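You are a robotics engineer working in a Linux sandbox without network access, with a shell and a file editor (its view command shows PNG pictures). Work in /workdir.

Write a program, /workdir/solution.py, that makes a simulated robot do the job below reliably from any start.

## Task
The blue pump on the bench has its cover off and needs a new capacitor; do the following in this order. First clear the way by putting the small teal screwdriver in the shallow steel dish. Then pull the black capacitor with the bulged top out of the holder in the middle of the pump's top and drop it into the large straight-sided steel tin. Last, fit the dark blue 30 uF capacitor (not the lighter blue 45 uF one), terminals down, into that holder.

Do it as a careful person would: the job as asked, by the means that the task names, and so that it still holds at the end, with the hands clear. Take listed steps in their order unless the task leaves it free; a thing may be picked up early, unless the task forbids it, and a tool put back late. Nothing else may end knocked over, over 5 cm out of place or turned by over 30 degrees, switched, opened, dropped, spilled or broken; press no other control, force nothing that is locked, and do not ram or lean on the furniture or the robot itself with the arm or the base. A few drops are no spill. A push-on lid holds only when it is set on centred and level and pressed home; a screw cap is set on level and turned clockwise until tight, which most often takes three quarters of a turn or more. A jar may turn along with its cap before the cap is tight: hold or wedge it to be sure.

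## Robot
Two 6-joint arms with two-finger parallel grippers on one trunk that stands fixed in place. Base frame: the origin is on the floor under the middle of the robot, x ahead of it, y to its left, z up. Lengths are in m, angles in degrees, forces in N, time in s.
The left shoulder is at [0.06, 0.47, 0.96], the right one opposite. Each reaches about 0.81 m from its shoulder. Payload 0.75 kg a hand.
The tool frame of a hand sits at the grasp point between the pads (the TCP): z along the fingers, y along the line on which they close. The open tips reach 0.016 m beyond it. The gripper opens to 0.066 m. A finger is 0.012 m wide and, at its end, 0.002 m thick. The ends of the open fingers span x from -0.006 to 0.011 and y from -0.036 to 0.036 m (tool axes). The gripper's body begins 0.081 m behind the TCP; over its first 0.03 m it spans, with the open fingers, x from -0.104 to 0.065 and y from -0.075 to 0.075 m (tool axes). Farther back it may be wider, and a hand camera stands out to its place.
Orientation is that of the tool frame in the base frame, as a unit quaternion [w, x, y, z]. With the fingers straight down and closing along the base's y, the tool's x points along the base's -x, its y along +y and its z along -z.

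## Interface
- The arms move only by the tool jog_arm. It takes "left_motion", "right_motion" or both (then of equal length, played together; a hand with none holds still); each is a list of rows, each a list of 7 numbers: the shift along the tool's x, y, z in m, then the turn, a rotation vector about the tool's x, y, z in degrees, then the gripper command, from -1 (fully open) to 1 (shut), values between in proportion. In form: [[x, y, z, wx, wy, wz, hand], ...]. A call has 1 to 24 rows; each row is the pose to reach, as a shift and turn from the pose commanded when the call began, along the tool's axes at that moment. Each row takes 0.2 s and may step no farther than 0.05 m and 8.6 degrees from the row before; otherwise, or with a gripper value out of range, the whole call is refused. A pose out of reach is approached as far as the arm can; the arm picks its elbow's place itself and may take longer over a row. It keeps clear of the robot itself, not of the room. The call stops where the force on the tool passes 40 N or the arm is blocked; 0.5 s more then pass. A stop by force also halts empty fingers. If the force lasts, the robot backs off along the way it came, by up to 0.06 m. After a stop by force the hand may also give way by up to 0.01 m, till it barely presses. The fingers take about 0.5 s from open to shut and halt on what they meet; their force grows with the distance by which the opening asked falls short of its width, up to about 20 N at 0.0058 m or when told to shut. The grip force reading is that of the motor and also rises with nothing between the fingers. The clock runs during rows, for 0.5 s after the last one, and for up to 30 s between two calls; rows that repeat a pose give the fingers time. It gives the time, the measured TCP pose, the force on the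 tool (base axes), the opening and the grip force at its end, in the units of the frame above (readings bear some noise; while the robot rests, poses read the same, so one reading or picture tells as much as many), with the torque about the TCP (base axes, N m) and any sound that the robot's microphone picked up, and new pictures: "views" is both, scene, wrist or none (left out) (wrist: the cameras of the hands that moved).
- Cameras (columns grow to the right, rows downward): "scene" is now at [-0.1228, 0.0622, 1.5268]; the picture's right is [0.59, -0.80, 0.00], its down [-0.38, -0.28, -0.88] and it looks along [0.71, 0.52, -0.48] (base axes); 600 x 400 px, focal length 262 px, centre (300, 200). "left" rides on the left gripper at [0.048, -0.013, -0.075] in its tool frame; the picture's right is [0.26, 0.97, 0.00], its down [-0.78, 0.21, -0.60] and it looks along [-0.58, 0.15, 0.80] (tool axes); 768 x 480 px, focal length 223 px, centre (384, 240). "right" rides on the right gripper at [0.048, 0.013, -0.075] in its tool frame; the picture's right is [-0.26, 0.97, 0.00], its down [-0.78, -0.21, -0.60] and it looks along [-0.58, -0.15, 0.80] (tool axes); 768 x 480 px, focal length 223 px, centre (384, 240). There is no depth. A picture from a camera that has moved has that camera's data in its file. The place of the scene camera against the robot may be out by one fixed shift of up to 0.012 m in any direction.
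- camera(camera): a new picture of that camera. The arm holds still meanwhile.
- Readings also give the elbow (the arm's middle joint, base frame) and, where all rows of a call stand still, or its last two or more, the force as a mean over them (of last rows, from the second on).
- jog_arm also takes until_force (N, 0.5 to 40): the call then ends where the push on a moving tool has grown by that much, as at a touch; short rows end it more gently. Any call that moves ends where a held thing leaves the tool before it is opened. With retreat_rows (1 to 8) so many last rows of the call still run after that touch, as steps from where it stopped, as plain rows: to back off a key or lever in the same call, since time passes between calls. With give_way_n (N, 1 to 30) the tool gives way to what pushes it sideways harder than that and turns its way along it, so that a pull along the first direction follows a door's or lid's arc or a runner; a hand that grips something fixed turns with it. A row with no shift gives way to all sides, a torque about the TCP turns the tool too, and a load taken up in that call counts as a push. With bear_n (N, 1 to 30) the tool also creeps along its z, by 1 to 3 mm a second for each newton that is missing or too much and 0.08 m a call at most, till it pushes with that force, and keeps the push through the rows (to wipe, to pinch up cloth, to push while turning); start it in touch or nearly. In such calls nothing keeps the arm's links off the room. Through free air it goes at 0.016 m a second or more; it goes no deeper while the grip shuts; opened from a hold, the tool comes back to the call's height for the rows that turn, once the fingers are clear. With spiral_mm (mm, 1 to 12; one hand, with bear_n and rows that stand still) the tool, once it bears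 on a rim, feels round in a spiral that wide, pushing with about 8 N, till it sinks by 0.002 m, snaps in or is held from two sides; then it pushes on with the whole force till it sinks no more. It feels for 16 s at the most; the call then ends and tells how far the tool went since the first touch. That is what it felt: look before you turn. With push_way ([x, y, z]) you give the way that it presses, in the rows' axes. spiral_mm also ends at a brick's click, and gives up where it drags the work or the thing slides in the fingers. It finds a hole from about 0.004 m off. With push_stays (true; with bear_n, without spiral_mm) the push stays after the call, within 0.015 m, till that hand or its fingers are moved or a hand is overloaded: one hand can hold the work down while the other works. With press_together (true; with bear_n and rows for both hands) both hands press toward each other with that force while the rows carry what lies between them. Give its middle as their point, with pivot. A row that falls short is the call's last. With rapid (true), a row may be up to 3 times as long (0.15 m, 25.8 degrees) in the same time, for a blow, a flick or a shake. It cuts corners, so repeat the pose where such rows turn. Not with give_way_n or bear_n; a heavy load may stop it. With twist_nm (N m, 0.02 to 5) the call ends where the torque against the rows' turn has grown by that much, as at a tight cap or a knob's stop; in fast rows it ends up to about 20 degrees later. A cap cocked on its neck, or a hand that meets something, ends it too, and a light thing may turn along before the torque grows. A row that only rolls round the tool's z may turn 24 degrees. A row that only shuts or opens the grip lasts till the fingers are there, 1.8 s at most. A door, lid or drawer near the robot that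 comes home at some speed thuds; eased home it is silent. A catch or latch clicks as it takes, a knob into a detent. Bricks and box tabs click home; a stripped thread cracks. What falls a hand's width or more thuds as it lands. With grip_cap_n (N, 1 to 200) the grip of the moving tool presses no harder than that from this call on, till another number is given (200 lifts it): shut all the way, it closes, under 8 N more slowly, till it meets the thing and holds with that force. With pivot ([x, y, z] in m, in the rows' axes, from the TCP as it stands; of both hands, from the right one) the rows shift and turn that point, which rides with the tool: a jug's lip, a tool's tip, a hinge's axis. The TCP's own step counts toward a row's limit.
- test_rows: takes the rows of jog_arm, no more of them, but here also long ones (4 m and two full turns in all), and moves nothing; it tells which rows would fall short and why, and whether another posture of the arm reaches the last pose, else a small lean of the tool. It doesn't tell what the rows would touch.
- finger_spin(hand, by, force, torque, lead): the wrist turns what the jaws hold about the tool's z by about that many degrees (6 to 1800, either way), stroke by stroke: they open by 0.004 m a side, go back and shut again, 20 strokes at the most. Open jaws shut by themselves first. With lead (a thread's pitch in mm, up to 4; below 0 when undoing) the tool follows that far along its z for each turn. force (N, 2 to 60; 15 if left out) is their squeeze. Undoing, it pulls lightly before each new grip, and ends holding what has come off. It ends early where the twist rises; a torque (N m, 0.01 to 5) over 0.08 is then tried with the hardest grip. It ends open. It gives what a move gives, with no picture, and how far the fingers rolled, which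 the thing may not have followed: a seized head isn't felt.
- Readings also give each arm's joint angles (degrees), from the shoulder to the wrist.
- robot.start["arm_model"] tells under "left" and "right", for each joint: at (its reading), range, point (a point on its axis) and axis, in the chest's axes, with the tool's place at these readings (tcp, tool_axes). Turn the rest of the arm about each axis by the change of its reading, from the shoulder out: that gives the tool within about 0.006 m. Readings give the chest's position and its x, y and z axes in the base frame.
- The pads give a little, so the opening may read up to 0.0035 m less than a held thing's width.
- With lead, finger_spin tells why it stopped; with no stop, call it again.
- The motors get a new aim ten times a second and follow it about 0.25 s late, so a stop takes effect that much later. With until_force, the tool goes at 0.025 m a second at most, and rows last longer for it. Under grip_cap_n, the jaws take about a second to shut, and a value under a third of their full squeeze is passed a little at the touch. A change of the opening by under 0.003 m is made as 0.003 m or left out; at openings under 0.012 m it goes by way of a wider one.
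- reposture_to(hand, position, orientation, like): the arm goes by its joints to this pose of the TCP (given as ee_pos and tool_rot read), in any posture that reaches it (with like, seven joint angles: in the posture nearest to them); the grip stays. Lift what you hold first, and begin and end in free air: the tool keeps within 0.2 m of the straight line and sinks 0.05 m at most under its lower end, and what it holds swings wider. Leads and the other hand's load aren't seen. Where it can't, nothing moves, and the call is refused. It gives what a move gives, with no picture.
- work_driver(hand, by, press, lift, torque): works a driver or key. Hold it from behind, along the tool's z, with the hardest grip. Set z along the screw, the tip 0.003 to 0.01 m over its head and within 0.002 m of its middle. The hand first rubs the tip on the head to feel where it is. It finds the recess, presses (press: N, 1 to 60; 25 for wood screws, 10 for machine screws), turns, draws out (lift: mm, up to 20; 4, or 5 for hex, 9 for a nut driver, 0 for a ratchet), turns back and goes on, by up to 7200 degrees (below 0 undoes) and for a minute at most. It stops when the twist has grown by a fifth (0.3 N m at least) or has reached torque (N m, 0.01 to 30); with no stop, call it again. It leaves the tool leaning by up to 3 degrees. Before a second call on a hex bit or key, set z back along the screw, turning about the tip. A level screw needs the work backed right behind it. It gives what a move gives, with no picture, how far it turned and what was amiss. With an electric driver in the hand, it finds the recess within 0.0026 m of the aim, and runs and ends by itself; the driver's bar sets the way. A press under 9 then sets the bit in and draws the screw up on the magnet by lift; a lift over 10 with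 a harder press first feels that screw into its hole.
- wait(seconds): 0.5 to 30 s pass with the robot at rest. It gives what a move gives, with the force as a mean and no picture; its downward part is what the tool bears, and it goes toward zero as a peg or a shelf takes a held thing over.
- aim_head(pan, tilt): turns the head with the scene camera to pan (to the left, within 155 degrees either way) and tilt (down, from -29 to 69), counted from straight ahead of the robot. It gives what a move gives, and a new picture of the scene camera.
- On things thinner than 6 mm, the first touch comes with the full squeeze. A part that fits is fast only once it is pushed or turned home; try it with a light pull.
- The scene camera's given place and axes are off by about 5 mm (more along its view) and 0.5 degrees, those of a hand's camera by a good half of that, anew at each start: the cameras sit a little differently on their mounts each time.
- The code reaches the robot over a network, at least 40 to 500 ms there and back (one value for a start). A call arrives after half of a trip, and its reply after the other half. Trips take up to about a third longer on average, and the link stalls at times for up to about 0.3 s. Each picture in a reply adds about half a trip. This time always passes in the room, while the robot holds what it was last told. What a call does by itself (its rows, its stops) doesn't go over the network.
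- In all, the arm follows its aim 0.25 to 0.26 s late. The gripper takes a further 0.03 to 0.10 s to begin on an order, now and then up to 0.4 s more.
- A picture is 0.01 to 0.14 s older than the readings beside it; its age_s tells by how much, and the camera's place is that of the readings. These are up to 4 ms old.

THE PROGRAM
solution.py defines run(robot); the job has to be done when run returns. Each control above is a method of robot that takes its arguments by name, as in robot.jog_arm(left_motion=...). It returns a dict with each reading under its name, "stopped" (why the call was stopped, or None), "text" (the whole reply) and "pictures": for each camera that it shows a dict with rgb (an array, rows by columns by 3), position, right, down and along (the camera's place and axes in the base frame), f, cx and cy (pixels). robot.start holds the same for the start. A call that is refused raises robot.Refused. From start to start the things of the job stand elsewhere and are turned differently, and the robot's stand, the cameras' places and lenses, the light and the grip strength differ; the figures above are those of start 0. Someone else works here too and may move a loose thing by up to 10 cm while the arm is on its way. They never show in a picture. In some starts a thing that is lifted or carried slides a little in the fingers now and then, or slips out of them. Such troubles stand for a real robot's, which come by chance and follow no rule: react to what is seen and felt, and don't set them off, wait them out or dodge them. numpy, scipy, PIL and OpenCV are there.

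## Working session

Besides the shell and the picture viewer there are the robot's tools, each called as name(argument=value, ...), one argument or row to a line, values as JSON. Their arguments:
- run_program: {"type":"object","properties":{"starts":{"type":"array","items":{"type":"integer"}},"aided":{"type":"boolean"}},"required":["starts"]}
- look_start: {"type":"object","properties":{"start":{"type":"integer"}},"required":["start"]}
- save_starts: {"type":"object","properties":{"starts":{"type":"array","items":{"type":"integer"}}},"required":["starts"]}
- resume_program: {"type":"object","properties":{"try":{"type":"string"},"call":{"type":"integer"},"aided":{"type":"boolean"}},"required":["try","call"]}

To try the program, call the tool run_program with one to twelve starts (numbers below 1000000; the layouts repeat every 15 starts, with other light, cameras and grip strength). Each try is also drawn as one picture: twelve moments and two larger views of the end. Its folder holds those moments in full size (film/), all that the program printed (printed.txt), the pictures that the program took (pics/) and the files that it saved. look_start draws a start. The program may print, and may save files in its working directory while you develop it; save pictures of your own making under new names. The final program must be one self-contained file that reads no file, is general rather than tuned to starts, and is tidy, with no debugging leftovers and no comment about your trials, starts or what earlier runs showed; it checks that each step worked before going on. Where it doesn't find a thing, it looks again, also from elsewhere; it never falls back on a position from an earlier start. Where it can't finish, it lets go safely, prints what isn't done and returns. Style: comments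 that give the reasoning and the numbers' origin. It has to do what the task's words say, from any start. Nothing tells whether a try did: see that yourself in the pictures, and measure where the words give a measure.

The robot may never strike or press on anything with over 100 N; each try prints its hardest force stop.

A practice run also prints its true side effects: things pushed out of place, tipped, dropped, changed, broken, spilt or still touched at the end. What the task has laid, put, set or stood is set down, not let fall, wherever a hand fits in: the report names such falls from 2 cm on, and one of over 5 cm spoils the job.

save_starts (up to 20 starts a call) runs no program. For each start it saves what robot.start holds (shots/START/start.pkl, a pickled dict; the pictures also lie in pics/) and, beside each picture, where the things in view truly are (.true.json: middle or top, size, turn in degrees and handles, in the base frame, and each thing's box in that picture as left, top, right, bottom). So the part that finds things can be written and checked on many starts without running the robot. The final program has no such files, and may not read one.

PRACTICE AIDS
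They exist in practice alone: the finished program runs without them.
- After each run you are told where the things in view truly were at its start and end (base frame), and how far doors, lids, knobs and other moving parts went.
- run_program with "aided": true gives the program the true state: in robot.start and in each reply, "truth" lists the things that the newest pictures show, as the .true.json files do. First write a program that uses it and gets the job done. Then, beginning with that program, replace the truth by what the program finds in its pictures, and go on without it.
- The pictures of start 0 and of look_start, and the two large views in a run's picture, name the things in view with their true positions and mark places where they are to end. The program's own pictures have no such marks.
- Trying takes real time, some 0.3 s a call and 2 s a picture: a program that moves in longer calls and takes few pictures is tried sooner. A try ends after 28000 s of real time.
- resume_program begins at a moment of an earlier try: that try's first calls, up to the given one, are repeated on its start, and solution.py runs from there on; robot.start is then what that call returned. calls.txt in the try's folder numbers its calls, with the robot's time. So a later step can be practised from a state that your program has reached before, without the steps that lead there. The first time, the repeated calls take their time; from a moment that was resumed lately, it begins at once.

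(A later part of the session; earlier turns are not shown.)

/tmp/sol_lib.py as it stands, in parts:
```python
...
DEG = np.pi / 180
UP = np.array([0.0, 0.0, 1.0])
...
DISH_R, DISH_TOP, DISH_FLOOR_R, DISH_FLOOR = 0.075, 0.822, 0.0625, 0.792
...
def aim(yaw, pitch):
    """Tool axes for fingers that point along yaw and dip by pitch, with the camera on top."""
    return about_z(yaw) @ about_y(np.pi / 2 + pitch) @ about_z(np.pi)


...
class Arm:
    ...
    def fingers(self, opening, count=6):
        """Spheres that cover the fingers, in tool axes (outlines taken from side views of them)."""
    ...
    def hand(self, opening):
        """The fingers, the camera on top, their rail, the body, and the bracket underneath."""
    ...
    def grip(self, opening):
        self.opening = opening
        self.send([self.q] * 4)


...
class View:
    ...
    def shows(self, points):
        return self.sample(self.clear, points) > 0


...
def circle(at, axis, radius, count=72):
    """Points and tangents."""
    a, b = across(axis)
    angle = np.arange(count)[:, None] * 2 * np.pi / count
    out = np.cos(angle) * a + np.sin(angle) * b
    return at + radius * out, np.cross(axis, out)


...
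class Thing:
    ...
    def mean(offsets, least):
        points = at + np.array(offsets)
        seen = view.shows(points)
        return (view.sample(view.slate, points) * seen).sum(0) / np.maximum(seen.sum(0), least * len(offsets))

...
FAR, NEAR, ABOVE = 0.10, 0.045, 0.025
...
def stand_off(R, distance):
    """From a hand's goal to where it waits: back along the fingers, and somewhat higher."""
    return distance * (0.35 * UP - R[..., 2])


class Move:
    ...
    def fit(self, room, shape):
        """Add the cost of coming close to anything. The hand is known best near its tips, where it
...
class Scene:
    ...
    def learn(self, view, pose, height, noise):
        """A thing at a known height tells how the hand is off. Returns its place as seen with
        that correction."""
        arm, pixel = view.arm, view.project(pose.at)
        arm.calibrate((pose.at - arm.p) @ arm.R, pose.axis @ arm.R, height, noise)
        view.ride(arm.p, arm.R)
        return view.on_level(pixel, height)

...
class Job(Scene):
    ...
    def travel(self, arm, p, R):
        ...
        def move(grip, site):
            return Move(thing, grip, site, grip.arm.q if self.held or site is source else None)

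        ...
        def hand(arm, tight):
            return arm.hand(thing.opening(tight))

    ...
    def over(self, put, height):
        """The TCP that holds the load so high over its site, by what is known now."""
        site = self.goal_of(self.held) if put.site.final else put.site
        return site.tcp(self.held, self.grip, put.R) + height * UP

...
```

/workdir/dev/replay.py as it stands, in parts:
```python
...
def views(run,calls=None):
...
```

View /workdir/pics/m.png

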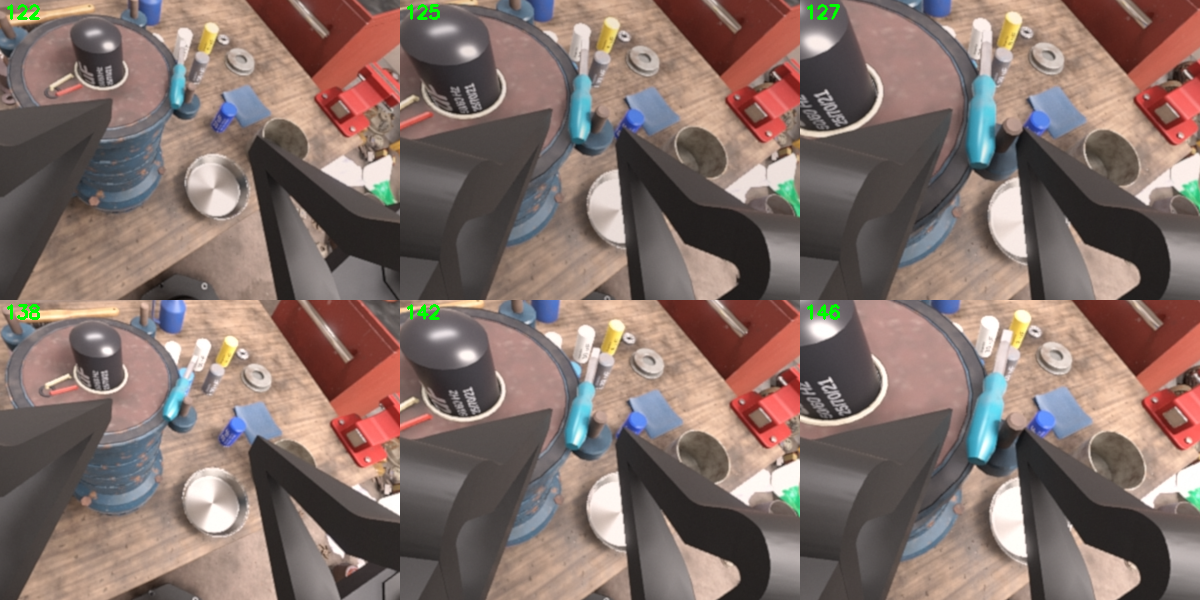

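```bash
cd /workdir && cat > /tmp/v.py <<'EOF'
from dev.replay import *
v=next(views('runs/030_start10',[21])); arm=v.arm
eye,axes=v.mount; v.eye,v.axes=eye,axes   # tool frame
def share(P): return v.shows(P).mean()
v2=copy(v); v2.clear=v.clear.copy()
for pitch in (45,55,67):
  R=aim(0.,pitch*DEG)
  for name,off in (('now',.08*UP),('second',.055*UP),('so.06',stand_off(R,.06)),('so.07',stand_off(R,.07)),('so.1',stand_off(R,.1)),('b4h55',.055*UP-[.04,0,0]),('b4h8',.08*UP-[.04,0,0]),('b6h8',.08*UP-[.06,0,0])):
    s=[]
    for err in ([0,0,0],[-.025,0,0],[.025,0,0],[0,.025,0]):
        tcp=np.array([.02,0,.0068+.009])+off   # handle is beyond the middle by 20 mm
        s.append(share((circle(np.array(err)+[0,0,.03],UP,DISH_R)[0]-tcp)@R))
    print(pitch,name,np.round(s,2),end=' | ')
  print()
EOF
python3 - < /tmp/v.py
```

```text
45 now [0.31 0.11 0.42 0.31] | 45 second [0.39 0.12 0.47 0.35] | 45 so.06 [0.53 0.43 0.62 0.5 ] | 45 so.07 [0.53 0.43 0.64 0.5 ] | 45 so.1 [0.58 0.47 0.69 0.56] | 45 b4h55 [0.53 0.46 0.61 0.51] | 45 b4h8 [0.49 0.38 0.6  0.47] | 45 b6h8 [0.56 0.47 0.68 0.57] | 
55 now [0.38 0.15 0.49 0.35] | 55 second [0.4  0.25 0.5  0.4 ] | 55 so.06 [0.53 0.43 0.62 0.51] | 55 so.07 [0.54 0.43 0.64 0.53] | 55 so.1 [0.58 0.47 0.69 0.56] | 55 b4h55 [0.54 0.47 0.68 0.54] | 55 b4h8 [0.54 0.43 0.64 0.53] | 55 b6h8 [0.62 0.51 0.74 0.62] | 
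67 now [0.43 0.31 0.54 0.42] | 67 second [0.44 0.32 0.53 0.43] | 67 so.06 [0.53 0.44 0.64 0.51] | 67 so.07 [0.54 0.44 0.65 0.54] | 67 so.1 [0.6  0.5  0.74 0.6 ] | 67 b4h55 [0.6  0.49 0.46 0.49] | 67 b4h8 [0.61 0.5  0.6  0.6 ] | 67 b6h8 [0.69 0.58 0.57 0.54] | 
```

```bash
cd /workdir && python3 - <<'EOF'
from dev.ed import sub
sub('60','''    def fit(self, room, shape):
        """Add the cost of coming close to anything. The hand is known best near its tips, where it
        is measured against the work. They may touch what the thing rests on, so they count as 1 cm higher."""
        def clearances(q):
''','''    def fit(self, room, shape, others=None):
        """Add the cost of coming close to anything. The hand is known best near its tips, where it
        is measured against the work. They may touch what the thing rests on, so they count as 1 cm
        higher. As they shut, they must not take in any of the `others`, such as a stud."""
        def clearances(q, room=room, shape=shape):
''')
sub('60','''        lowest = clearances(np.array([option[1][0] for option in self.options]))
        for (cost, q, R, drop), free in zip(self.options, (lowest > least).all(1)):
''','''        lowest = np.array([option[1][0] for option in self.options])
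        fits = (clearances(lowest) > least).all(1)
        if others:
            fits &= clearances(lowest, others, arm.fingers(self.grip.width)).min(1) > -0.001
        for (cost, q, R, drop), free in zip(self.options, fits):
''')
sub('70','''                    move(grip, start).fit(full if start is source else free, hand(grip.arm, grip.tight))
''','''                    room, others = (full, free) if start is source else (free, None)
                    move(grip, start).fit(room, hand(grip.arm, grip.tight), others)
''')
sub('70','''        self.travel(arm, self.over(put, put.site.lift + ABOVE), put.R)
''','''        # Shut on the thin handle, the fingers hide the dish from right above it.
        vantage = stand_off(put.R, 0.08) if thing.blade else (put.site.lift + ABOVE) * UP
        self.travel(arm, self.over(put, 0) + vantage, put.R)
''')
sub('70','''                vessel.at = self.learn(view, fine, vessel.top, (9, 0.004, 4 * DEG))
''','''                vessel.at, vessel.doubts = self.learn(view, fine, vessel.top, (9, 0.004, 4 * DEG)), []
''')
sub('70','''        for turn_by in (0.25, -0.25, 0.6):''','''        for turn_by in (0.25, -0.25, 0.6) * (not self.held):''')
EOF
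(V=1 timeout 300 python3 -m dev.mc dd 4 0 1 2 3 4 5 6 > /tmp/s1.txt 2>&1 & V=1 timeout 300 python3 -m dev.mc dd 4 7 8 9 10 11 12 13 14 > /tmp/s2.txt 2>&1; wait); cat /tmp/s1.txt /tmp/s2.txt | cut -c1-100 | grep "NONE\|of\|relay"; python3 -m dev.sim 1 6 10 14 | cut -c1-70
```

```text
2 uv [53 -4] hd 130 gap 11 NONE 6s
6 uv [ 40 -29] hd 2 gap 10 NONE 7s
2 of 28
9 uv [53 -4] hd 130 gap 11 NONE 16s
10 uv [ 54 -22] hd 72 gap 11 NONE 8s
12 uv [48 32] hd 31 gap 8 NONE 6s
14 uv [-53  33] hd 124 gap 2 l hold 0.000  pitch 42 2.1+0.4 relay 5s
14 uv [-33  49] hd 179 gap 3 l hold 0.000  pitch 44 2.4+0.3 relay 6s
14 uv [43 18] hd 38 gap 3 NONE 1s
4 of 32
1 scr r 19/33>-42/53 3.2+1.1 d0 g22[ 0 -3 -7] | bul l -24/35>42/35 0.7
6 scr l 9/46>-18/56 1.5+0.4 d0 g31 | bul l -12/40>-48/40 0.6+0.9 d30 g
10 scr l 55/53>83/63 1.1+0.4 d0 g35 | bul l 59/40>66/40 0.6+0.8 d30 g3
14 scr r 14/33>-47/53 2.8+1.1 d0 g23[ 0 -3 -7] | bul r 36/15>-59/31 3.
```

```bash
cd /workdir && ls && wc -l parts/*.py && cat dev/mk.sh dev/mkf.sh dev/tail.py && ls runs | tail -5
```

```text
dev
ov.py
parts
parts_v1
parts_v2
parts_v3
parts_v4
parts_v5
parts_v6
parts_v7
pics
runs
sets
shots
solution.py
start0
   37 parts/00_head.py
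   68 parts/10_geom.py
  247 parts/20_arm.py
  120 parts/30_plan.py
  170 parts/40_view.py
  368 parts/50_find.py
  154 parts/60_moves.py
  704 parts/70_job.py
 1868 total
cd /workdir; cat parts/*.py dev/tail.py > solution.py; python3 -m pyflakes solution.py 2>/dev/null; python3 -c "import solution"
#!/bin/sh
# mkf.sh "[(thing,(lo,hi)),...]" seed
cd /workdir; cat parts/*.py dev/fault_tail.py > solution.py; echo "FAULTS=$1; SEED=${2:-0}" >> solution.py


import sys, time
sys.path.insert(0,'/workdir')
from dev.rec import Rec, fmt
_run=run
def run(robot):
    robot=Rec(robot); f=open('trace.txt','w')
    def note(self,*a): print(len(robot.log)-1,*map(fmt,a),file=f,flush=True)
    Scene.note=note
    try: _run(robot)
    except Exception as e:
        import traceback; traceback.print_exc(file=f); print('CRASH',repr(e),[x.name for x in traceback.extract_tb(e.__traceback__)][2:])
    finally: robot.save(); print('cpu %.0f'%time.process_time(),file=f,flush=True)
030_start10
030_start11
030_start14
030_start6
030_start7
```

```bash
cd /workdir && cat parts/00_head.py parts/10_geom.py parts/20_arm.py
```

```text
"""Clear the top of the blue pump, and swap its bulged capacitor for the 30 uF one.

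The head camera finds the pump, the dish, the tin and the new capacitor roughly. As the hands lie
millimetres and degrees from where they are read, every grasp and every delivery is then measured
again in the picture of the hand that does it. Lengths are in metres and angles in radians.
"""
from contextlib import suppress
from copy import copy
from dataclasses import dataclass, field, replace
from functools import cache
from itertools import product

import cv2
import numpy as np
from scipy.ndimage import map_coordinates, uniform_filter1d
from scipy.sparse.csgraph import dijkstra
from scipy.spatial.transform import Rotation

DEG = np.pi / 180
UP = np.array([0.0, 0.0, 1.0])

# Sizes of the things, and heights above the floor as they stand on the bench. They were measured
# by fitting circles to close pictures. No place or heading is assumed.
BENCH = 0.780
# The deck is the pump's brown top. A dark flange runs round it, a white ring round its holder.
DECK, DECK_R, FLANGE_R = 1.093, 0.0653, 0.0775
RING_R, HOLDER_DEPTH = 0.0231, 0.044
STUD_XY, STUD_R, STUD_RISE, LUG_R = 0.060, 0.004, 0.022, 0.016
PIPE_AT, PIPE_R, PIPE_TOP = 0.125, 0.026, 1.045
# Where the red lead lies on the deck, counted from the pump's back.
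LEAD_AT = 115 * DEG
DISH_R, DISH_TOP, DISH_FLOOR_R, DISH_FLOOR = 0.075, 0.822, 0.0625, 0.792
TIN_R, TIN_TOP, TIN_FLOOR = 0.060, 0.870, 0.785
# Radii, and heights from the middle. A capacitor's sleeve begins 6.5 mm above the ends of its terminals.
HANDLE = ((0.0068, -0.0245), (0.0068, 0.0245))
SLEEVE = ((0.020, -0.0347), (0.020, 0.0412), (0.0175, 0.0437))
BULGED = ((0.020, -0.034), (0.020, 0.039), (0.018, 0.0435), (0.013, 0.047), (0.007, 0.049))


# ---------------------------------------------------------------- geometry

def unit(v):
    return v / np.linalg.norm(v, axis=-1, keepdims=True)


def turn(rotvec):
    return Rotation.from_rotvec(rotvec).as_matrix()


def turn_of(matrix):
    return Rotation.from_matrix(matrix).as_rotvec()


def about(angle, i, j):
    """The rotation that turns axis i toward axis j; one for each of the angles."""
    R = np.zeros(np.shape(angle) + (3, 3)) + np.eye(3)
    R[..., i, i] = R[..., j, j] = np.cos(angle)
    R[..., j, i], R[..., i, j] = np.sin(angle), -np.sin(angle)
    return R


def about_y(angle):
    return about(angle, 2, 0)


def about_z(angle):
    return about(angle, 0, 1)


def aim(yaw, pitch):
    """Tool axes for fingers that point along yaw and dip by pitch, with the camera on top."""
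    return about_z(yaw) @ about_y(np.pi / 2 + pitch) @ about_z(np.pi)


def tilt_to(axis, start=UP):
    """The shortest rotation that takes `start` to `axis`."""
    normal = np.cross(start, axis)
    return turn(normal / max(np.linalg.norm(normal), 1e-9) * np.arctan2(np.linalg.norm(normal), start @ axis))


def level(angle):
    return np.stack([np.cos(angle), np.sin(angle), np.zeros_like(angle)], -1)


def bearing(v):
    return np.arctan2(v[..., 1], v[..., 0])


def at_height(p, z):
    return np.array([p[0], p[1], z])


def beads(a, b, radius, count):
    """Spheres (x, y, z, r) strung from a to b."""
    return np.insert(np.linspace(a, b, count, axis=-2), 3, radius, -1)


def placed(spheres, p, R):
    """Spheres given in the frame (p, R), in the base frame."""
    return np.insert(p[..., None, :] + spheres[:, :3] @ R.swapaxes(-1, -2), 3, spheres[:, 3], -1)


def apart(a, b):
    """Distance as seen from above."""
    return np.linalg.norm((a - b)[..., :2], axis=-1)


# ---------------------------------------------------------------- the arms

FULL_OPENING = 0.066


class Trouble(Exception):
    """A step did not go as planned; the job looks again and decides anew. A `grave` one, a
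    collision or a whole search in vain, is only put up with twice."""

    def __init__(self, what, grave=False):
        super().__init__(what)
        self.grave = grave


class Arm:
    """Kinematics, shape and motion of one arm. A posture q is six joint angles in radians."""

    # Half the width of each joint's friction band: a command that turns round has to cross it
    # before the joint follows. Measured by stepping each joint to and fro, and set a little
    # low, as falling short is mended by the next small step while overshooting is not.
    PLAY = np.array([0.13, 0.92, 0.43, 0.12, 0.20, 0.08]) * DEG
    # How far each joint may truly stand from its reading, as fitted to pictures from many postures.
    OFFSETS = np.array([0.5, 0.5, 1.0, 3.0, 1.5, 2.5]) * DEG
    JOINTS = [0, 1, 3, 4, 5, 6]
    # All joints but the last roll at rest: straight ahead, with the hand well above the pump's top.
    REST = np.array([0, -20, 90, 0, 70]) * DEG

    def __init__(self, robot, side):
        self.robot, self.side = robot, side
        model = robot.start["arm_model"][side]
        points = np.array(model["point"])
        self.shoulder = points[1] + robot.start["chest position"]
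        self.upper = np.linalg.norm(points[3] - points[1])
        self.fore = np.linalg.norm(points[5] - points[3])
        self.wrist = np.linalg.norm(model["tcp"] - points[5])
        # The elbow sits 0.06 m ahead of the 0.3 m upper arm's line.
        self.crank = np.arctan2(0.06, 0.3)
        roll = np.sign(model["axis"][0][2])
        self.signs = np.array([roll, 1, 1, roll, 1, roll])
        # Elbow and wrist always keep some bend: straight, they would not follow a planned path.
        self.limits = (np.array(model["range"])[self.JOINTS] + [3, -3]) * DEG
        self.limits[[2, 4], 0] = self.crank + 12 * DEG, 10 * DEG
        # The state of the calibration, and how unsure it is: the joints' offsets, the pump's place.
        self.offsets, self.landmark = np.zeros(6), np.zeros(2)
        self.doubt = np.diag(np.r_[self.OFFSETS, 1, 1] ** 2)
        self.play = np.zeros(6)
        self.opening, self.casts = FULL_OPENING, []
        self.read(robot.start)

    def read(self, reply):
        w, x, y, z = reply[self.side + "_tool_rot"]
        self.width = reply[self.side + "_gripper_width"]
        self.shut = self.width < 0.0015
        self.q = np.array(reply[self.side + "_joint angles"])[self.JOINTS] * self.signs * DEG
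        self.read_p = np.array(reply[self.side + "_ee_pos"])
        self.read_R = Rotation.from_quat([x, y, z, w]).as_matrix()
        # The pose reading is finer than the joint readings, except near a straight wrist.
        finer = self.postures(self.read_p, self.read_R) + self.offsets
        if np.abs(finer - self.q).max() < 2 * DEG:
            self.q = finer
        self.p, self.R = self.pose(self.q)

    def calibrate(self, at, axis, height, noise):
        """A step of a Kalman filter for the joints' offsets. An upright thing at a known height
        was seen `at` a place and with an `axis` in tool axes. `noise` is how far its place may be
        from the pump's, and how unsure its height and its tilt are."""
        def miss(state):
            p, R = self.frames(self.q + state[:6])[2:]
            return np.r_[p + R @ at - [*state[6:], height], (R @ axis)[:2]]

        state = np.r_[self.offsets, self.landmark]
        slopes = np.array([miss(state + step) - miss(state) for step in 1e-5 * np.eye(8)]).T / 1e-5
        # Play and sag change the offsets a little all the time. Seen 3 cm off, the pump has moved.
        moved = noise[0] < 0.03 < np.linalg.norm(miss(state)[:2])
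        self.doubt += np.diag(np.r_[0.07 * self.OFFSETS, moved, moved] ** 2)
        spread = slopes @ self.doubt @ slopes.T + np.diag(np.repeat(noise, (2, 1, 2)) ** 2)
        gain = self.doubt @ slopes.T @ np.linalg.inv(spread)
        self.offsets, self.landmark = np.split(state - gain @ miss(state), [6])
        self.doubt -= gain @ slopes @ self.doubt
        self.p, self.R = self.pose(self.q)

    # -- kinematics

    def frames(self, q):
        """Elbow, wrist, TCP and tool axes, as they would be read."""
        q = np.moveaxis(q, -1, 0)
        base = about_z(q[0])
        elbow = self.shoulder + (base @ about_y(q[1] + self.crank))[..., 2] * self.upper
        fore = base @ about_y(q[1] + q[2])
        wrist = elbow + fore[..., 2] * self.fore
        R = fore @ about_z(q[3]) @ about_y(q[4]) @ about_z(q[5])
        return elbow, wrist, wrist + R[..., 2] * self.wrist, R

    def pose(self, q):
        """TCP and tool axes, as they truly are."""
        return self.frames(q + self.offsets)[2:]

    def postures(self, p, R):
        """The elbow-up posture for each of the poses; NaN where one is out of reach."""
        w = p - R[..., 2] * self.wrist - self.shoulder
        d = np.clip(np.linalg.norm(w, axis=-1), 0.05, self.upper + self.fore - 1e-6)
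        lean = np.arctan2(np.hypot(w[..., 0], w[..., 1]), w[..., 2])
        unequal = self.upper ** 2 - self.fore ** 2
        upper = lean - np.arccos((d * d + unequal) / (2 * self.upper * d)) - self.crank
        fore = lean + np.arccos((d * d - unequal) / (2 * self.fore * d))
        M = about_y(-fore) @ about_z(-bearing(w)) @ R
        q = np.stack([bearing(w), upper, fore - upper, bearing(M[..., 2]),
                      np.arccos(np.clip(M[..., 2, 2], -1, 1)), np.arctan2(M[..., 2, 1], -M[..., 2, 0])], -1)
        q -= self.offsets
        return np.where(((q > self.limits[:, 0]) & (q < self.limits[:, 1])).all(-1, keepdims=True), q, np.nan)

    def solve(self, p, R):
        q = self.postures(p, R)
        return None if np.isnan(q[0]) else q

    def at_rest(self):
        return np.abs(self.q - self.rest())[:3].max() < 6 * DEG

    def rest(self):
        return np.r_[self.REST, self.q[5]]

    def strain(self, q):
        """0 in an easy posture, rising to 1 for each joint that nears a limit."""
        room = np.minimum(q - self.limits[:, 0], self.limits[:, 1] - q)
        return (np.maximum(1 - room / (np.array([10, 10, 35, 20, 25, 15]) * DEG), 0) ** 2).sum(-1)

    # -- shape

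    def fingers(self, opening, count=6):
        """Spheres that cover the fingers, in tool axes (outlines taken from side views of them)."""
        parts = []
        for side in (1, -1):
            for t in np.linspace(0, 1, count):
                r = 0.003 + 0.009 * t
                y, z = side * (opening / 2 + r + 0.005 * t), 0.013 - 0.068 * t
                parts.append(beads([0.007 + 0.006 * t, y, z], [-0.019 * t, y, z], r, 2))
        return np.vstack(parts)

    def blockers(self):
        """The fingers and their knuckles, as far as they block the hand's own camera."""
        knuckles = [beads([x, y * (self.width / 2 + 0.013), z], [x + 0.002, y * (self.width / 2 + 0.033), z - 0.004], 0.009, 3)
                    for y in (1, -1) for x, z in ((0.017, -0.042), (0.018, -0.056))]
        return placed(np.vstack([self.fingers(self.width, 9), *knuckles]) + [0, 0, 0, 0.003], self.p, self.R)

    def hand(self, opening):
        """The fingers, the camera on top, their rail, the body, and the bracket underneath."""
        cube = 0.014 * self.signs[0]
        return np.vstack([self.fingers(opening, 9),
                          beads([0.053, cube, -0.082], [0.02, cube, -0.086], 0.012, 3),
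                          beads([-0.004, -opening / 2 - 0.01, -0.074], [-0.004, opening / 2 + 0.01, -0.074], 0.02, 2),
                          beads([-0.015, -0.058, -0.097], [-0.015, 0.058, -0.097], 0.018, 7),
                          beads([0.007, -0.058, -0.097], [0.007, 0.058, -0.097], 0.018, 7),
                          beads([-0.01, 0, -0.12], [-0.01, 0, -0.19], 0.036, 3),
                          beads([-0.055, 0, -0.128], [-0.082, 0, -0.12], 0.032, 2)])

    def body(self, q, shape):
        """Spheres given in tool axes, followed by those of the forearm, in the base frame."""
        elbow, wrist, p, R = self.frames(q + self.offsets)
        return np.concatenate([placed(shape, p, R), beads(elbow, wrist, 0.035, 8)], -2)

    # -- motion

    def follow(self, path, speed=0.04):
        """Play a path of postures, with at most `speed` metres and 6 degrees a row."""
        knots, goals = [self.q] + list(path), []
        for a, b in zip(knots, knots[1:]):
            probe = [self.pose(q) for q in np.linspace(a, b, 5)]
            span = max(max(np.linalg.norm(p1 - p0) / speed, np.linalg.norm(turn_of(R1 @ R0.T)) / (6 * DEG))
                       for (p0, R0), (p1, R1) in zip(probe, probe[1:]))
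            goals += list(np.linspace(a, b, int(max(4 * span, np.abs(b - a).max() / (9 * DEG))) + 2)[1:])
        for first in range(0, len(goals), 18):
            self.send(goals[first:first + 18])

    def send(self, goals, **options):
        """One call. Each joint's command leads by its friction band in the way that it turns."""
        start = previous = self.q
        p0, R0 = self.frames(start + self.play)[2:]
        grip = float(np.clip(1 - 2 * self.opening / FULL_OPENING, -1, 1))
        play, rows, last = self.play.copy(), [], np.zeros(6)
        for q in goals:
            turning = np.abs(q - previous) > 0.03 * DEG
            play[turning] = (np.sign(q - previous) * self.PLAY)[turning]
            previous = np.where(turning, q, previous)
            p, R = self.frames(q + play)[2:]
            row = np.r_[R0.T @ (p - p0), turn_of(R0.T @ R) / DEG]
            # The interface takes 0.05 m and 8.6 degrees a row.
            parts = int(max(np.linalg.norm((row - last)[:3]) / 0.049, np.linalg.norm((row - last)[3:]) / 8.3)) + 1
            rows += [[*map(float, step), grip] for step in np.linspace(last, row, parts + 1)[1:]]
            last = row
        try:
            reply = self.robot.jog_arm(**{self.side + "_motion": rows[:24]}, **options)
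        except self.robot.Refused as refusal:
            raise Trouble(f"a move was refused: {refusal}") from refusal
        self.read(reply)
        followed = (np.abs(self.q - start) > 0.25 * DEG) & (play * (self.q - start) > 0)
        self.play = np.where(followed, play, np.clip(play + goals[-1] - self.q, -self.PLAY, self.PLAY))
        if reply["stopped"]:
            self.play[:] = 0
            raise Trouble(f"the {self.side} arm was {reply['stopped']}", grave=not self.shut)

    def slide(self, p, R=None, speed=0.012):
        """Take the TCP straight to a pose near by."""
        p0, R0 = self.p, self.R
        swing = np.zeros(3) if R is None else turn_of(R @ R0.T)
        count = int(max(np.linalg.norm(p - p0) / 0.012, np.linalg.norm(swing) / (4 * DEG))) + 1
        path = [self.solve(p0 + s * (p - p0), turn(s * swing) @ R0) for s in np.arange(1, count + 1) / count]
        if any(q is None for q in path) or np.abs(np.diff([self.q, *path], axis=0)).max() > 40 * DEG:
            raise Trouble("a pose is out of reach")
        self.follow(path, speed)

    def settle(self, p, R, within=0.0015):
        """Slide to a pose, and again until the reading is there. False if the hand twice fails to
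        move: then it has met something, and each further try would only press harder."""
        stalls = 0
        for _ in range(5):
            start, gap = self.p, np.linalg.norm(self.p - p)
            if stalls == 2 or gap < within and np.linalg.norm(turn_of(R @ self.R.T)) < 1.2 * DEG:
                break
            self.slide(p, R)
            stalls += np.linalg.norm(self.p - start) < 0.25 * gap
        return stalls < 2

    def nudge(self, point, axis, goal):
        """Take a point that rides with the tool a few millimetres to `goal`, keeping `axis` about
        upright. A joint with a wide friction band lands badly when it turns round, so the others
        stand in for it: half a millimetre off counts like two degrees of lean."""
        def miss(q):
            p, R = self.pose(q)
            return np.r_[(p + R @ point - goal) / 0.0005, (R @ axis)[:2] / (2 * DEG)]

        slopes = np.array([miss(self.q + step) - miss(self.q) for step in 1e-4 * np.eye(6)]).T / 1e-4
        weights = np.full(6, 1 / (10 * DEG))
        for _ in range(3):
            step = np.linalg.solve(slopes.T @ slopes + np.diag(weights ** 2), -slopes.T @ miss(self.q))
            weights = np.where(step * self.play < 0.5 * self.PLAY * np.abs(step), (self.PLAY / (0.45 * DEG)) ** 3 / DEG, weights)
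        step = np.where(np.abs(step) > 0.15 * self.PLAY, step, 0)
        self.send([self.q + step / 2, self.q + step])

    def press(self, seconds, force):
        """Creep straight down until the hand bears on something with that force."""
        self.send([self.q] * int(seconds / 0.2), bear_n=force, push_way=[float(v) for v in -UP @ self.read_R])

    def grip(self, opening):
        self.opening = opening
        self.send([self.q] * 4)
```

```bash
cd /workdir && cat parts/30_plan.py parts/40_view.py
```

```text
# ---------------------------------------------------------------- keeping clear

def post(at, radius, top, foot=0.0, hollow=False):
    """An upright cylinder; a hollow one is only its wall."""
    return [at[0], at[1], radius, top, foot, float(hollow)]


def pump_posts(deck, yaw):
    """The motor, its foot, four lugs with their studs, and the outlet with its flange."""
    posts = [post(deck, FLANGE_R, deck[2]), post(deck, 0.093, 0.90)]
    for k in range(4):
        stud = deck + level(yaw + (k + 0.5) * np.pi / 2) * STUD_XY * 2 ** 0.5
        posts += [post(stud, LUG_R, deck[2] - 0.002, deck[2] - 0.03), post(stud, STUD_R, deck[2] + STUD_RISE, deck[2])]
    pipe = deck + level(yaw + np.pi / 2) * PIPE_AT
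    return posts + [post(pipe, PIPE_R, PIPE_TOP), post(pipe, 0.048, 0.94)]


def over_table(at):
    """The robot's own table, with 4 cm to spare."""
    return (at[..., 0] < 0.21) & (np.abs(at[..., 1]) < 0.67)


@dataclass
class Room:
    """What there is to keep clear of. Along the bench, `side` points left and `back` away from the
    robot. Only the stretch from `right` to `left`, and no farther back than `depth`, is taken to be
    free; elsewhere the arm stays above the tallest things there, 1.07 m at the sides and 0.95 m behind.
    The vessels reach forward to `front`, and the bench ends within 0.04 m of that."""
    posts: np.ndarray
    back: np.ndarray
    side: np.ndarray
    right: float
    left: float
    front: float
    depth: float

    def within(self, at):
        """How far points lie inside the free stretch, along the bench."""
        return np.minimum(at @ self.side - self.right, self.left - at @ self.side)

    def on_bench(self, at, margin=0.0):
        return self.within(at) > margin and at @ self.back > self.front - 0.04 + margin

    def from_posts(self, at):
        px, py, radius, top, foot, hollow = self.posts.T
        x, y, z = np.moveaxis(at[..., None], -2, 0)
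        side = np.sqrt((x - px) ** 2 + (y - py) ** 2) - radius
        side, over = np.where(hollow > 0, np.abs(side), side), np.maximum(z - top, foot - z)
        outside = np.sqrt(np.maximum(side, 0) ** 2 + np.maximum(over, 0) ** 2)
        return (outside + np.minimum(np.maximum(side, over), 0)).min(-1)

    def clearances(self, spheres):
        """The distance of each sphere from the posts, the bench, what is not known on it, and the
        robot's own table."""
        at, z = spheres[..., :3], spheres[..., 2]
        beside = np.maximum(self.within(at), self.front - 0.04 - at @ self.back)
        unknown = np.minimum(np.maximum(beside, z - 1.08), np.maximum(self.depth - at @ self.back, z - 0.96))
        return np.min([self.from_posts(at), unknown, z - np.where(over_table(at), 0.85, BENCH)], 0) - spheres[..., 3]


# Roughly how far a radian of each joint takes the hand; the roll counts as it swings the load.
SWEEP = np.array([0.5, 0.5, 0.35, 0.1, 0.2, 0.08])


def route(arm, goal, room, shape, loaded):
    """A path of postures to `goal` that keeps 3.5 cm clear, or near its ends as much as they do.
    A load stays over the bench, so that it is not lost should it fall. The path is first sought
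    by way of stations above and behind both ends, then among scattered ones."""
    def gap(q):
        return room.clearances(arm.body(q, shape)).min(-1)

    ends = np.array([arm.q, goal])
    end_gaps, end_depths = gap(ends), arm.pose(ends)[0] @ room.back
    stations = []
    for q in ends:
        p, R = arm.pose(q)
        stations.append(np.r_[q[0], arm.REST[1:3], q[3], max(q[4], 45 * DEG), q[5]])
        for up in np.array([0, 0.03, 0.06, 0.12, 0.22, 0.32])[:, None] * UP:
            stations += [arm.solve(p + up + way, R) for way in (0, -0.06 * R[:, 2], -0.13 * level(q[0]),
                                                                0.06 * room.back, -0.06 * room.side)]
    stations = np.array([q for q in stations if q is not None])
    random = np.random.default_rng(0)
    for growth, slack in ((0.15, 0.01), (0.15, 0.01), (0.1, 0.02), (0.1, 0.04), (0.05, 0.08), (0.0, 1)):
        def free(q):
            # The margin grows with the distance from a tight end, as does the arm's straying.
            away = np.linalg.norm((q[:, None] - ends) * SWEEP, axis=-1)
            wanted = np.minimum((end_gaps + growth * away).min(1), 0.038) - 0.004
            front = np.minimum((end_depths + growth * away).min(1), room.front + 0.12) - slack if loaded else -np.inf
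            return (gap(q) > wanted) & (arm.pose(q)[0] @ room.back > front)

        way = shortest_way(np.vstack([ends, stations[free(stations)]]), free)
        if way is not None:
            return way
        scatter = random.normal(size=(40, 6)) * np.array([10, 15, 15, 10, 15, 15]) * DEG
        stations = np.vstack([stations, np.clip(random.choice(stations, 40) + scatter, *arm.limits.T)])
    raise Trouble("there is no free way for the arm")


def shortest_way(nodes, free):
    """From the first posture to the second. A link is only tested once a shortest way uses it."""
    lengths = np.linalg.norm((nodes[:, None] - nodes) * SWEEP, axis=-1) + 0.02
    tested = set()
    for _ in range(800):
        distance, before = dijkstra(lengths, indices=1, return_predecessors=True)
        if np.isinf(distance[0]):
            break
        way = [0]
        while way[-1] != 1:
            way.append(before[way[-1]])
        for a, b in zip(way, way[1:]):
            between = np.linspace(nodes[a], nodes[b], int(lengths[a, b] / 0.012) + 3)[1:-1]
            if (a, b) not in tested and not free(between).all():
                lengths[a, b] = lengths[b, a] = np.inf
                break
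            tested.add((a, b))
        else:
            return nodes[way[1:]]
    return None


# ---------------------------------------------------------------- pictures

class View:
    """One picture with its camera, and the spheres that are known to block its sight."""

    def __init__(self, picture, blockers=(), arm=None):
        self.eye = np.array(picture["position"], float)
        self.axes = np.array([picture["right"], picture["down"], picture["along"]], float)
        self.f, self.middle = picture["f"], np.array([picture["cx"], picture["cy"]])
        self.rgb = cv2.GaussianBlur(np.asarray(picture["rgb"], np.float32), (0, 0), 0.7)
        self.arm = arm
        if arm:
            self.mount = (self.eye - arm.read_p) @ arm.read_R, self.axes @ arm.read_R
            self.ride(arm.p, arm.R)
            # The grey fingers fill most of the lowest rows, and so give the camera's colour cast
            # away. They also mirror what is near, hence the median over its pictures.
            low = self.rgb[-70:].reshape(-1, 3)
            grey = low[low.sum(1) <= np.percentile(low.sum(1), 70)].mean(0) + 1
            arm.casts.append(grey / grey.mean())
            self.rgb /= np.median(arm.casts, 0)
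        r, g, b = self.rgb.transpose(2, 0, 1)
        # Ratios to the brightness take out shading; the 30 keeps noise in dark parts small.
        total = r + g + b + 30
        self.light = np.log(total)
        self.red = (r - b) / total
        self.blue, self.dark = -self.red, -self.light
        self.teal = (g - r) / total
        # Blur would shift the edge of a ratio toward the darker side, and this one has to be exact.
        self.navy = (b - g) / total.mean()
        self.pixels = np.stack(np.meshgrid(np.arange(r.shape[1]), np.arange(r.shape[0])), -1) + 0.5
        self.clear = np.pad(np.ones((r.shape[0] - 6, r.shape[1] - 6), np.uint8), 3)
        self.hide(blockers)
        # The black sleeve shines as bright as the wood, but is known by its slate tone: (blue - green)
        # is 0.02 of its brightness, against -0.02 on wood and tin, 0 on steel and 0.06 on paint and rag.
        tone, green = cv2.GaussianBlur(np.dstack([(b - g) / total, self.teal]), (0, 0), 1).transpose(2, 0, 1)
        glare = np.maximum(self.light - np.percentile(self.light, 75) + 0.3, 0)
        off = np.max([0.02 - tone, tone - 0.045, 2 * green - 0.064, -1.3 * green - 0.018], 0).clip(0) + 0.008 * glare
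        self.slate = np.maximum(1 - off / 0.035, 0)
        self.soot = self.slate + 0.5 * self.dark

    def hide(self, spheres):
        """Leave out all that the given spheres cover."""
        rays = self.rays(self.pixels[1::2, 1::2])
        free = np.ones(rays.shape[:2], bool)
        for *centre, radius in spheres:
            offset = centre - self.eye
            free &= rays @ offset < np.sqrt(max(offset @ offset - radius ** 2, 0))
        self.clear = self.clear & cv2.resize(free.astype(np.uint8), self.clear.shape[::-1])

    def mask(self, pixels):
        """The convex hull of pixels."""
        hull = cv2.convexHull(np.clip(pixels - 0.5, -2000, 2000).astype(np.float32))
        return cv2.fillConvexPoly(np.zeros_like(self.clear), np.rint(hull * 16).astype(np.int32), 1, shift=4)

    def behind(self, points):
        """The mask of all that lies behind the hull of points."""
        points = points[(points - self.eye) @ self.axes[2] > 0.01]
        return self.mask(self.project(points)) if len(points) else np.zeros_like(self.clear)

    def cover(self, points, hole=np.zeros((0, 3))):
        """Leave that out, save for what shows through the hole."""
        self.clear = self.clear & (1 - self.behind(points) | self.behind(hole))

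    def ride(self, p, R):
        """Put a camera whose place is given in a hand's tool frame where that hand is."""
        eye, axes = self.mount
        self.eye, self.axes = p + R @ eye, axes @ R.T

    def project(self, points):
        seen = (points - self.eye) @ self.axes.T
        return seen[..., :2] / np.maximum(seen[..., 2:], 1e-4) * self.f + self.middle

    def rays(self, pixels):
        flat = (pixels - self.middle) / self.f
        return unit(np.concatenate([flat, np.ones_like(flat[..., :1])], -1) @ self.axes)

    def on_level(self, pixels, z):
        rays = self.rays(pixels)
        return self.eye + rays * (z - self.eye[2]) / np.minimum(rays[..., 2:], -0.05)

    def sample(self, image, points):
        """The image's values where points of the room appear."""
        at = self.project(points) - 0.5
        return map_coordinates(image, [at[..., 1], at[..., 0]], order=1, mode="nearest")

    def shows(self, points):
        return self.sample(self.clear, points) > 0


@dataclass
class Pose:
    """Place of a round thing: a point on its axis, and the axis."""
    at: np.ndarray
    axis: np.ndarray
    fit: float = 0.0

    @property
    def lies(self):
        return bool(abs(self.axis[2]) < 0.7)

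    @property
    def fallen(self):
        """It lies, or stands on its head."""
        return bool(self.axis[2] < 0.7)


@dataclass
class Edge:
    """Points on an outline, the outline's direction there, and what marks it in a picture:
    a step down by `contrast` on the way out, or a bright line."""
    points: np.ndarray
    tangents: np.ndarray
    inside: np.ndarray
    image: np.ndarray
    contrast: float
    line: bool = False


def across(axis, hint=(0.3, 0.5, 0.8)):
    a = unit(hint - axis * (axis @ hint))
    return a, np.cross(axis, a)


def circle(at, axis, radius, count=72):
    """Points and tangents."""
    a, b = across(axis)
    angle = np.arange(count)[:, None] * 2 * np.pi / count
    out = np.cos(angle) * a + np.sin(angle) * b
    return at + radius * out, np.cross(axis, out)


def snap(view, pose, edges_of, reaches, sway):
    """Move a pose until its edges lie on the picture's. Each round looks `reach` pixels to both
    sides of every edge point and solves for a shift and a tilt by robust least squares; `sway`
    is the tilt (radians) that counts like one pixel of misfit. fit is the share of points met."""
    at, axis, fit = pose.at, pose.axis, 0.0
    for reach in reaches:
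        rows, gaps, weights, count = [], [], [], 0
        for edge in edges_of(at, axis):
            seen = view.shows(edge.points)
            points, sight = edge.points[seen], edge.points[seen] - view.eye
            out = unit(np.cross(edge.tangents[seen], sight))
            out *= np.sign(((points - edge.inside) * out).sum(1, keepdims=True))
            pixel = np.linalg.norm(sight, axis=1, keepdims=True) / view.f
            steps = np.arange(-reach - 3, reach + 3.01, 0.5)
            profile = view.sample(edge.image, points[:, None] + (out * pixel)[:, None] * steps[:, None])
            if edge.line:
                signal = profile[:, 5:-5] - (profile[:, :-10] + profile[:, 10:]) / 2
            else:
                signal = profile[:, 3:-7] - profile[:, 7:-3]
            best = signal[:, 1:-1].argmax(1) + 1
            low, top, high = (signal[np.arange(len(best)), best + k] for k in (-1, 0, 1))
            gaps.append(steps[best + 5] + np.clip((high - low) / (4 * (2 * top - low - high) + 1e-9), -0.25, 0.25))
            weights.append(np.clip(top / edge.contrast, 0, 1) ** 2 * (top >= np.maximum(low, high)))
            rows.append(np.c_[out, np.cross(points - at, out)] / pixel)
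            count += len(points)
        if count < 12:
            return Pose(pose.at, pose.axis, 0.0)
        rows, gaps, weights = np.vstack(rows), np.concatenate(gaps), np.concatenate(weights)
        stiff = np.diag([1 / 0.02 ** 2] * 3 + [1 / sway ** 2] * 3)
        back = np.r_[pose.at - at, np.cross(axis, pose.axis)]
        step = np.zeros(6)
        for spread in np.geomspace(reach, max(reach / 6, 0.6), 6):
            w = weights / (1 + ((gaps - rows @ step) / spread) ** 2) ** 2
            step = np.linalg.solve(rows.T @ (rows * w[:, None]) + stiff, rows.T @ (w * gaps) + stiff @ back)
        fit = (weights * (np.abs(gaps - rows @ step) < 1.5)).sum() / count
        at, axis = at + step[:3], turn(step[3:]) @ axis
    return Pose(at, axis, fit)
```

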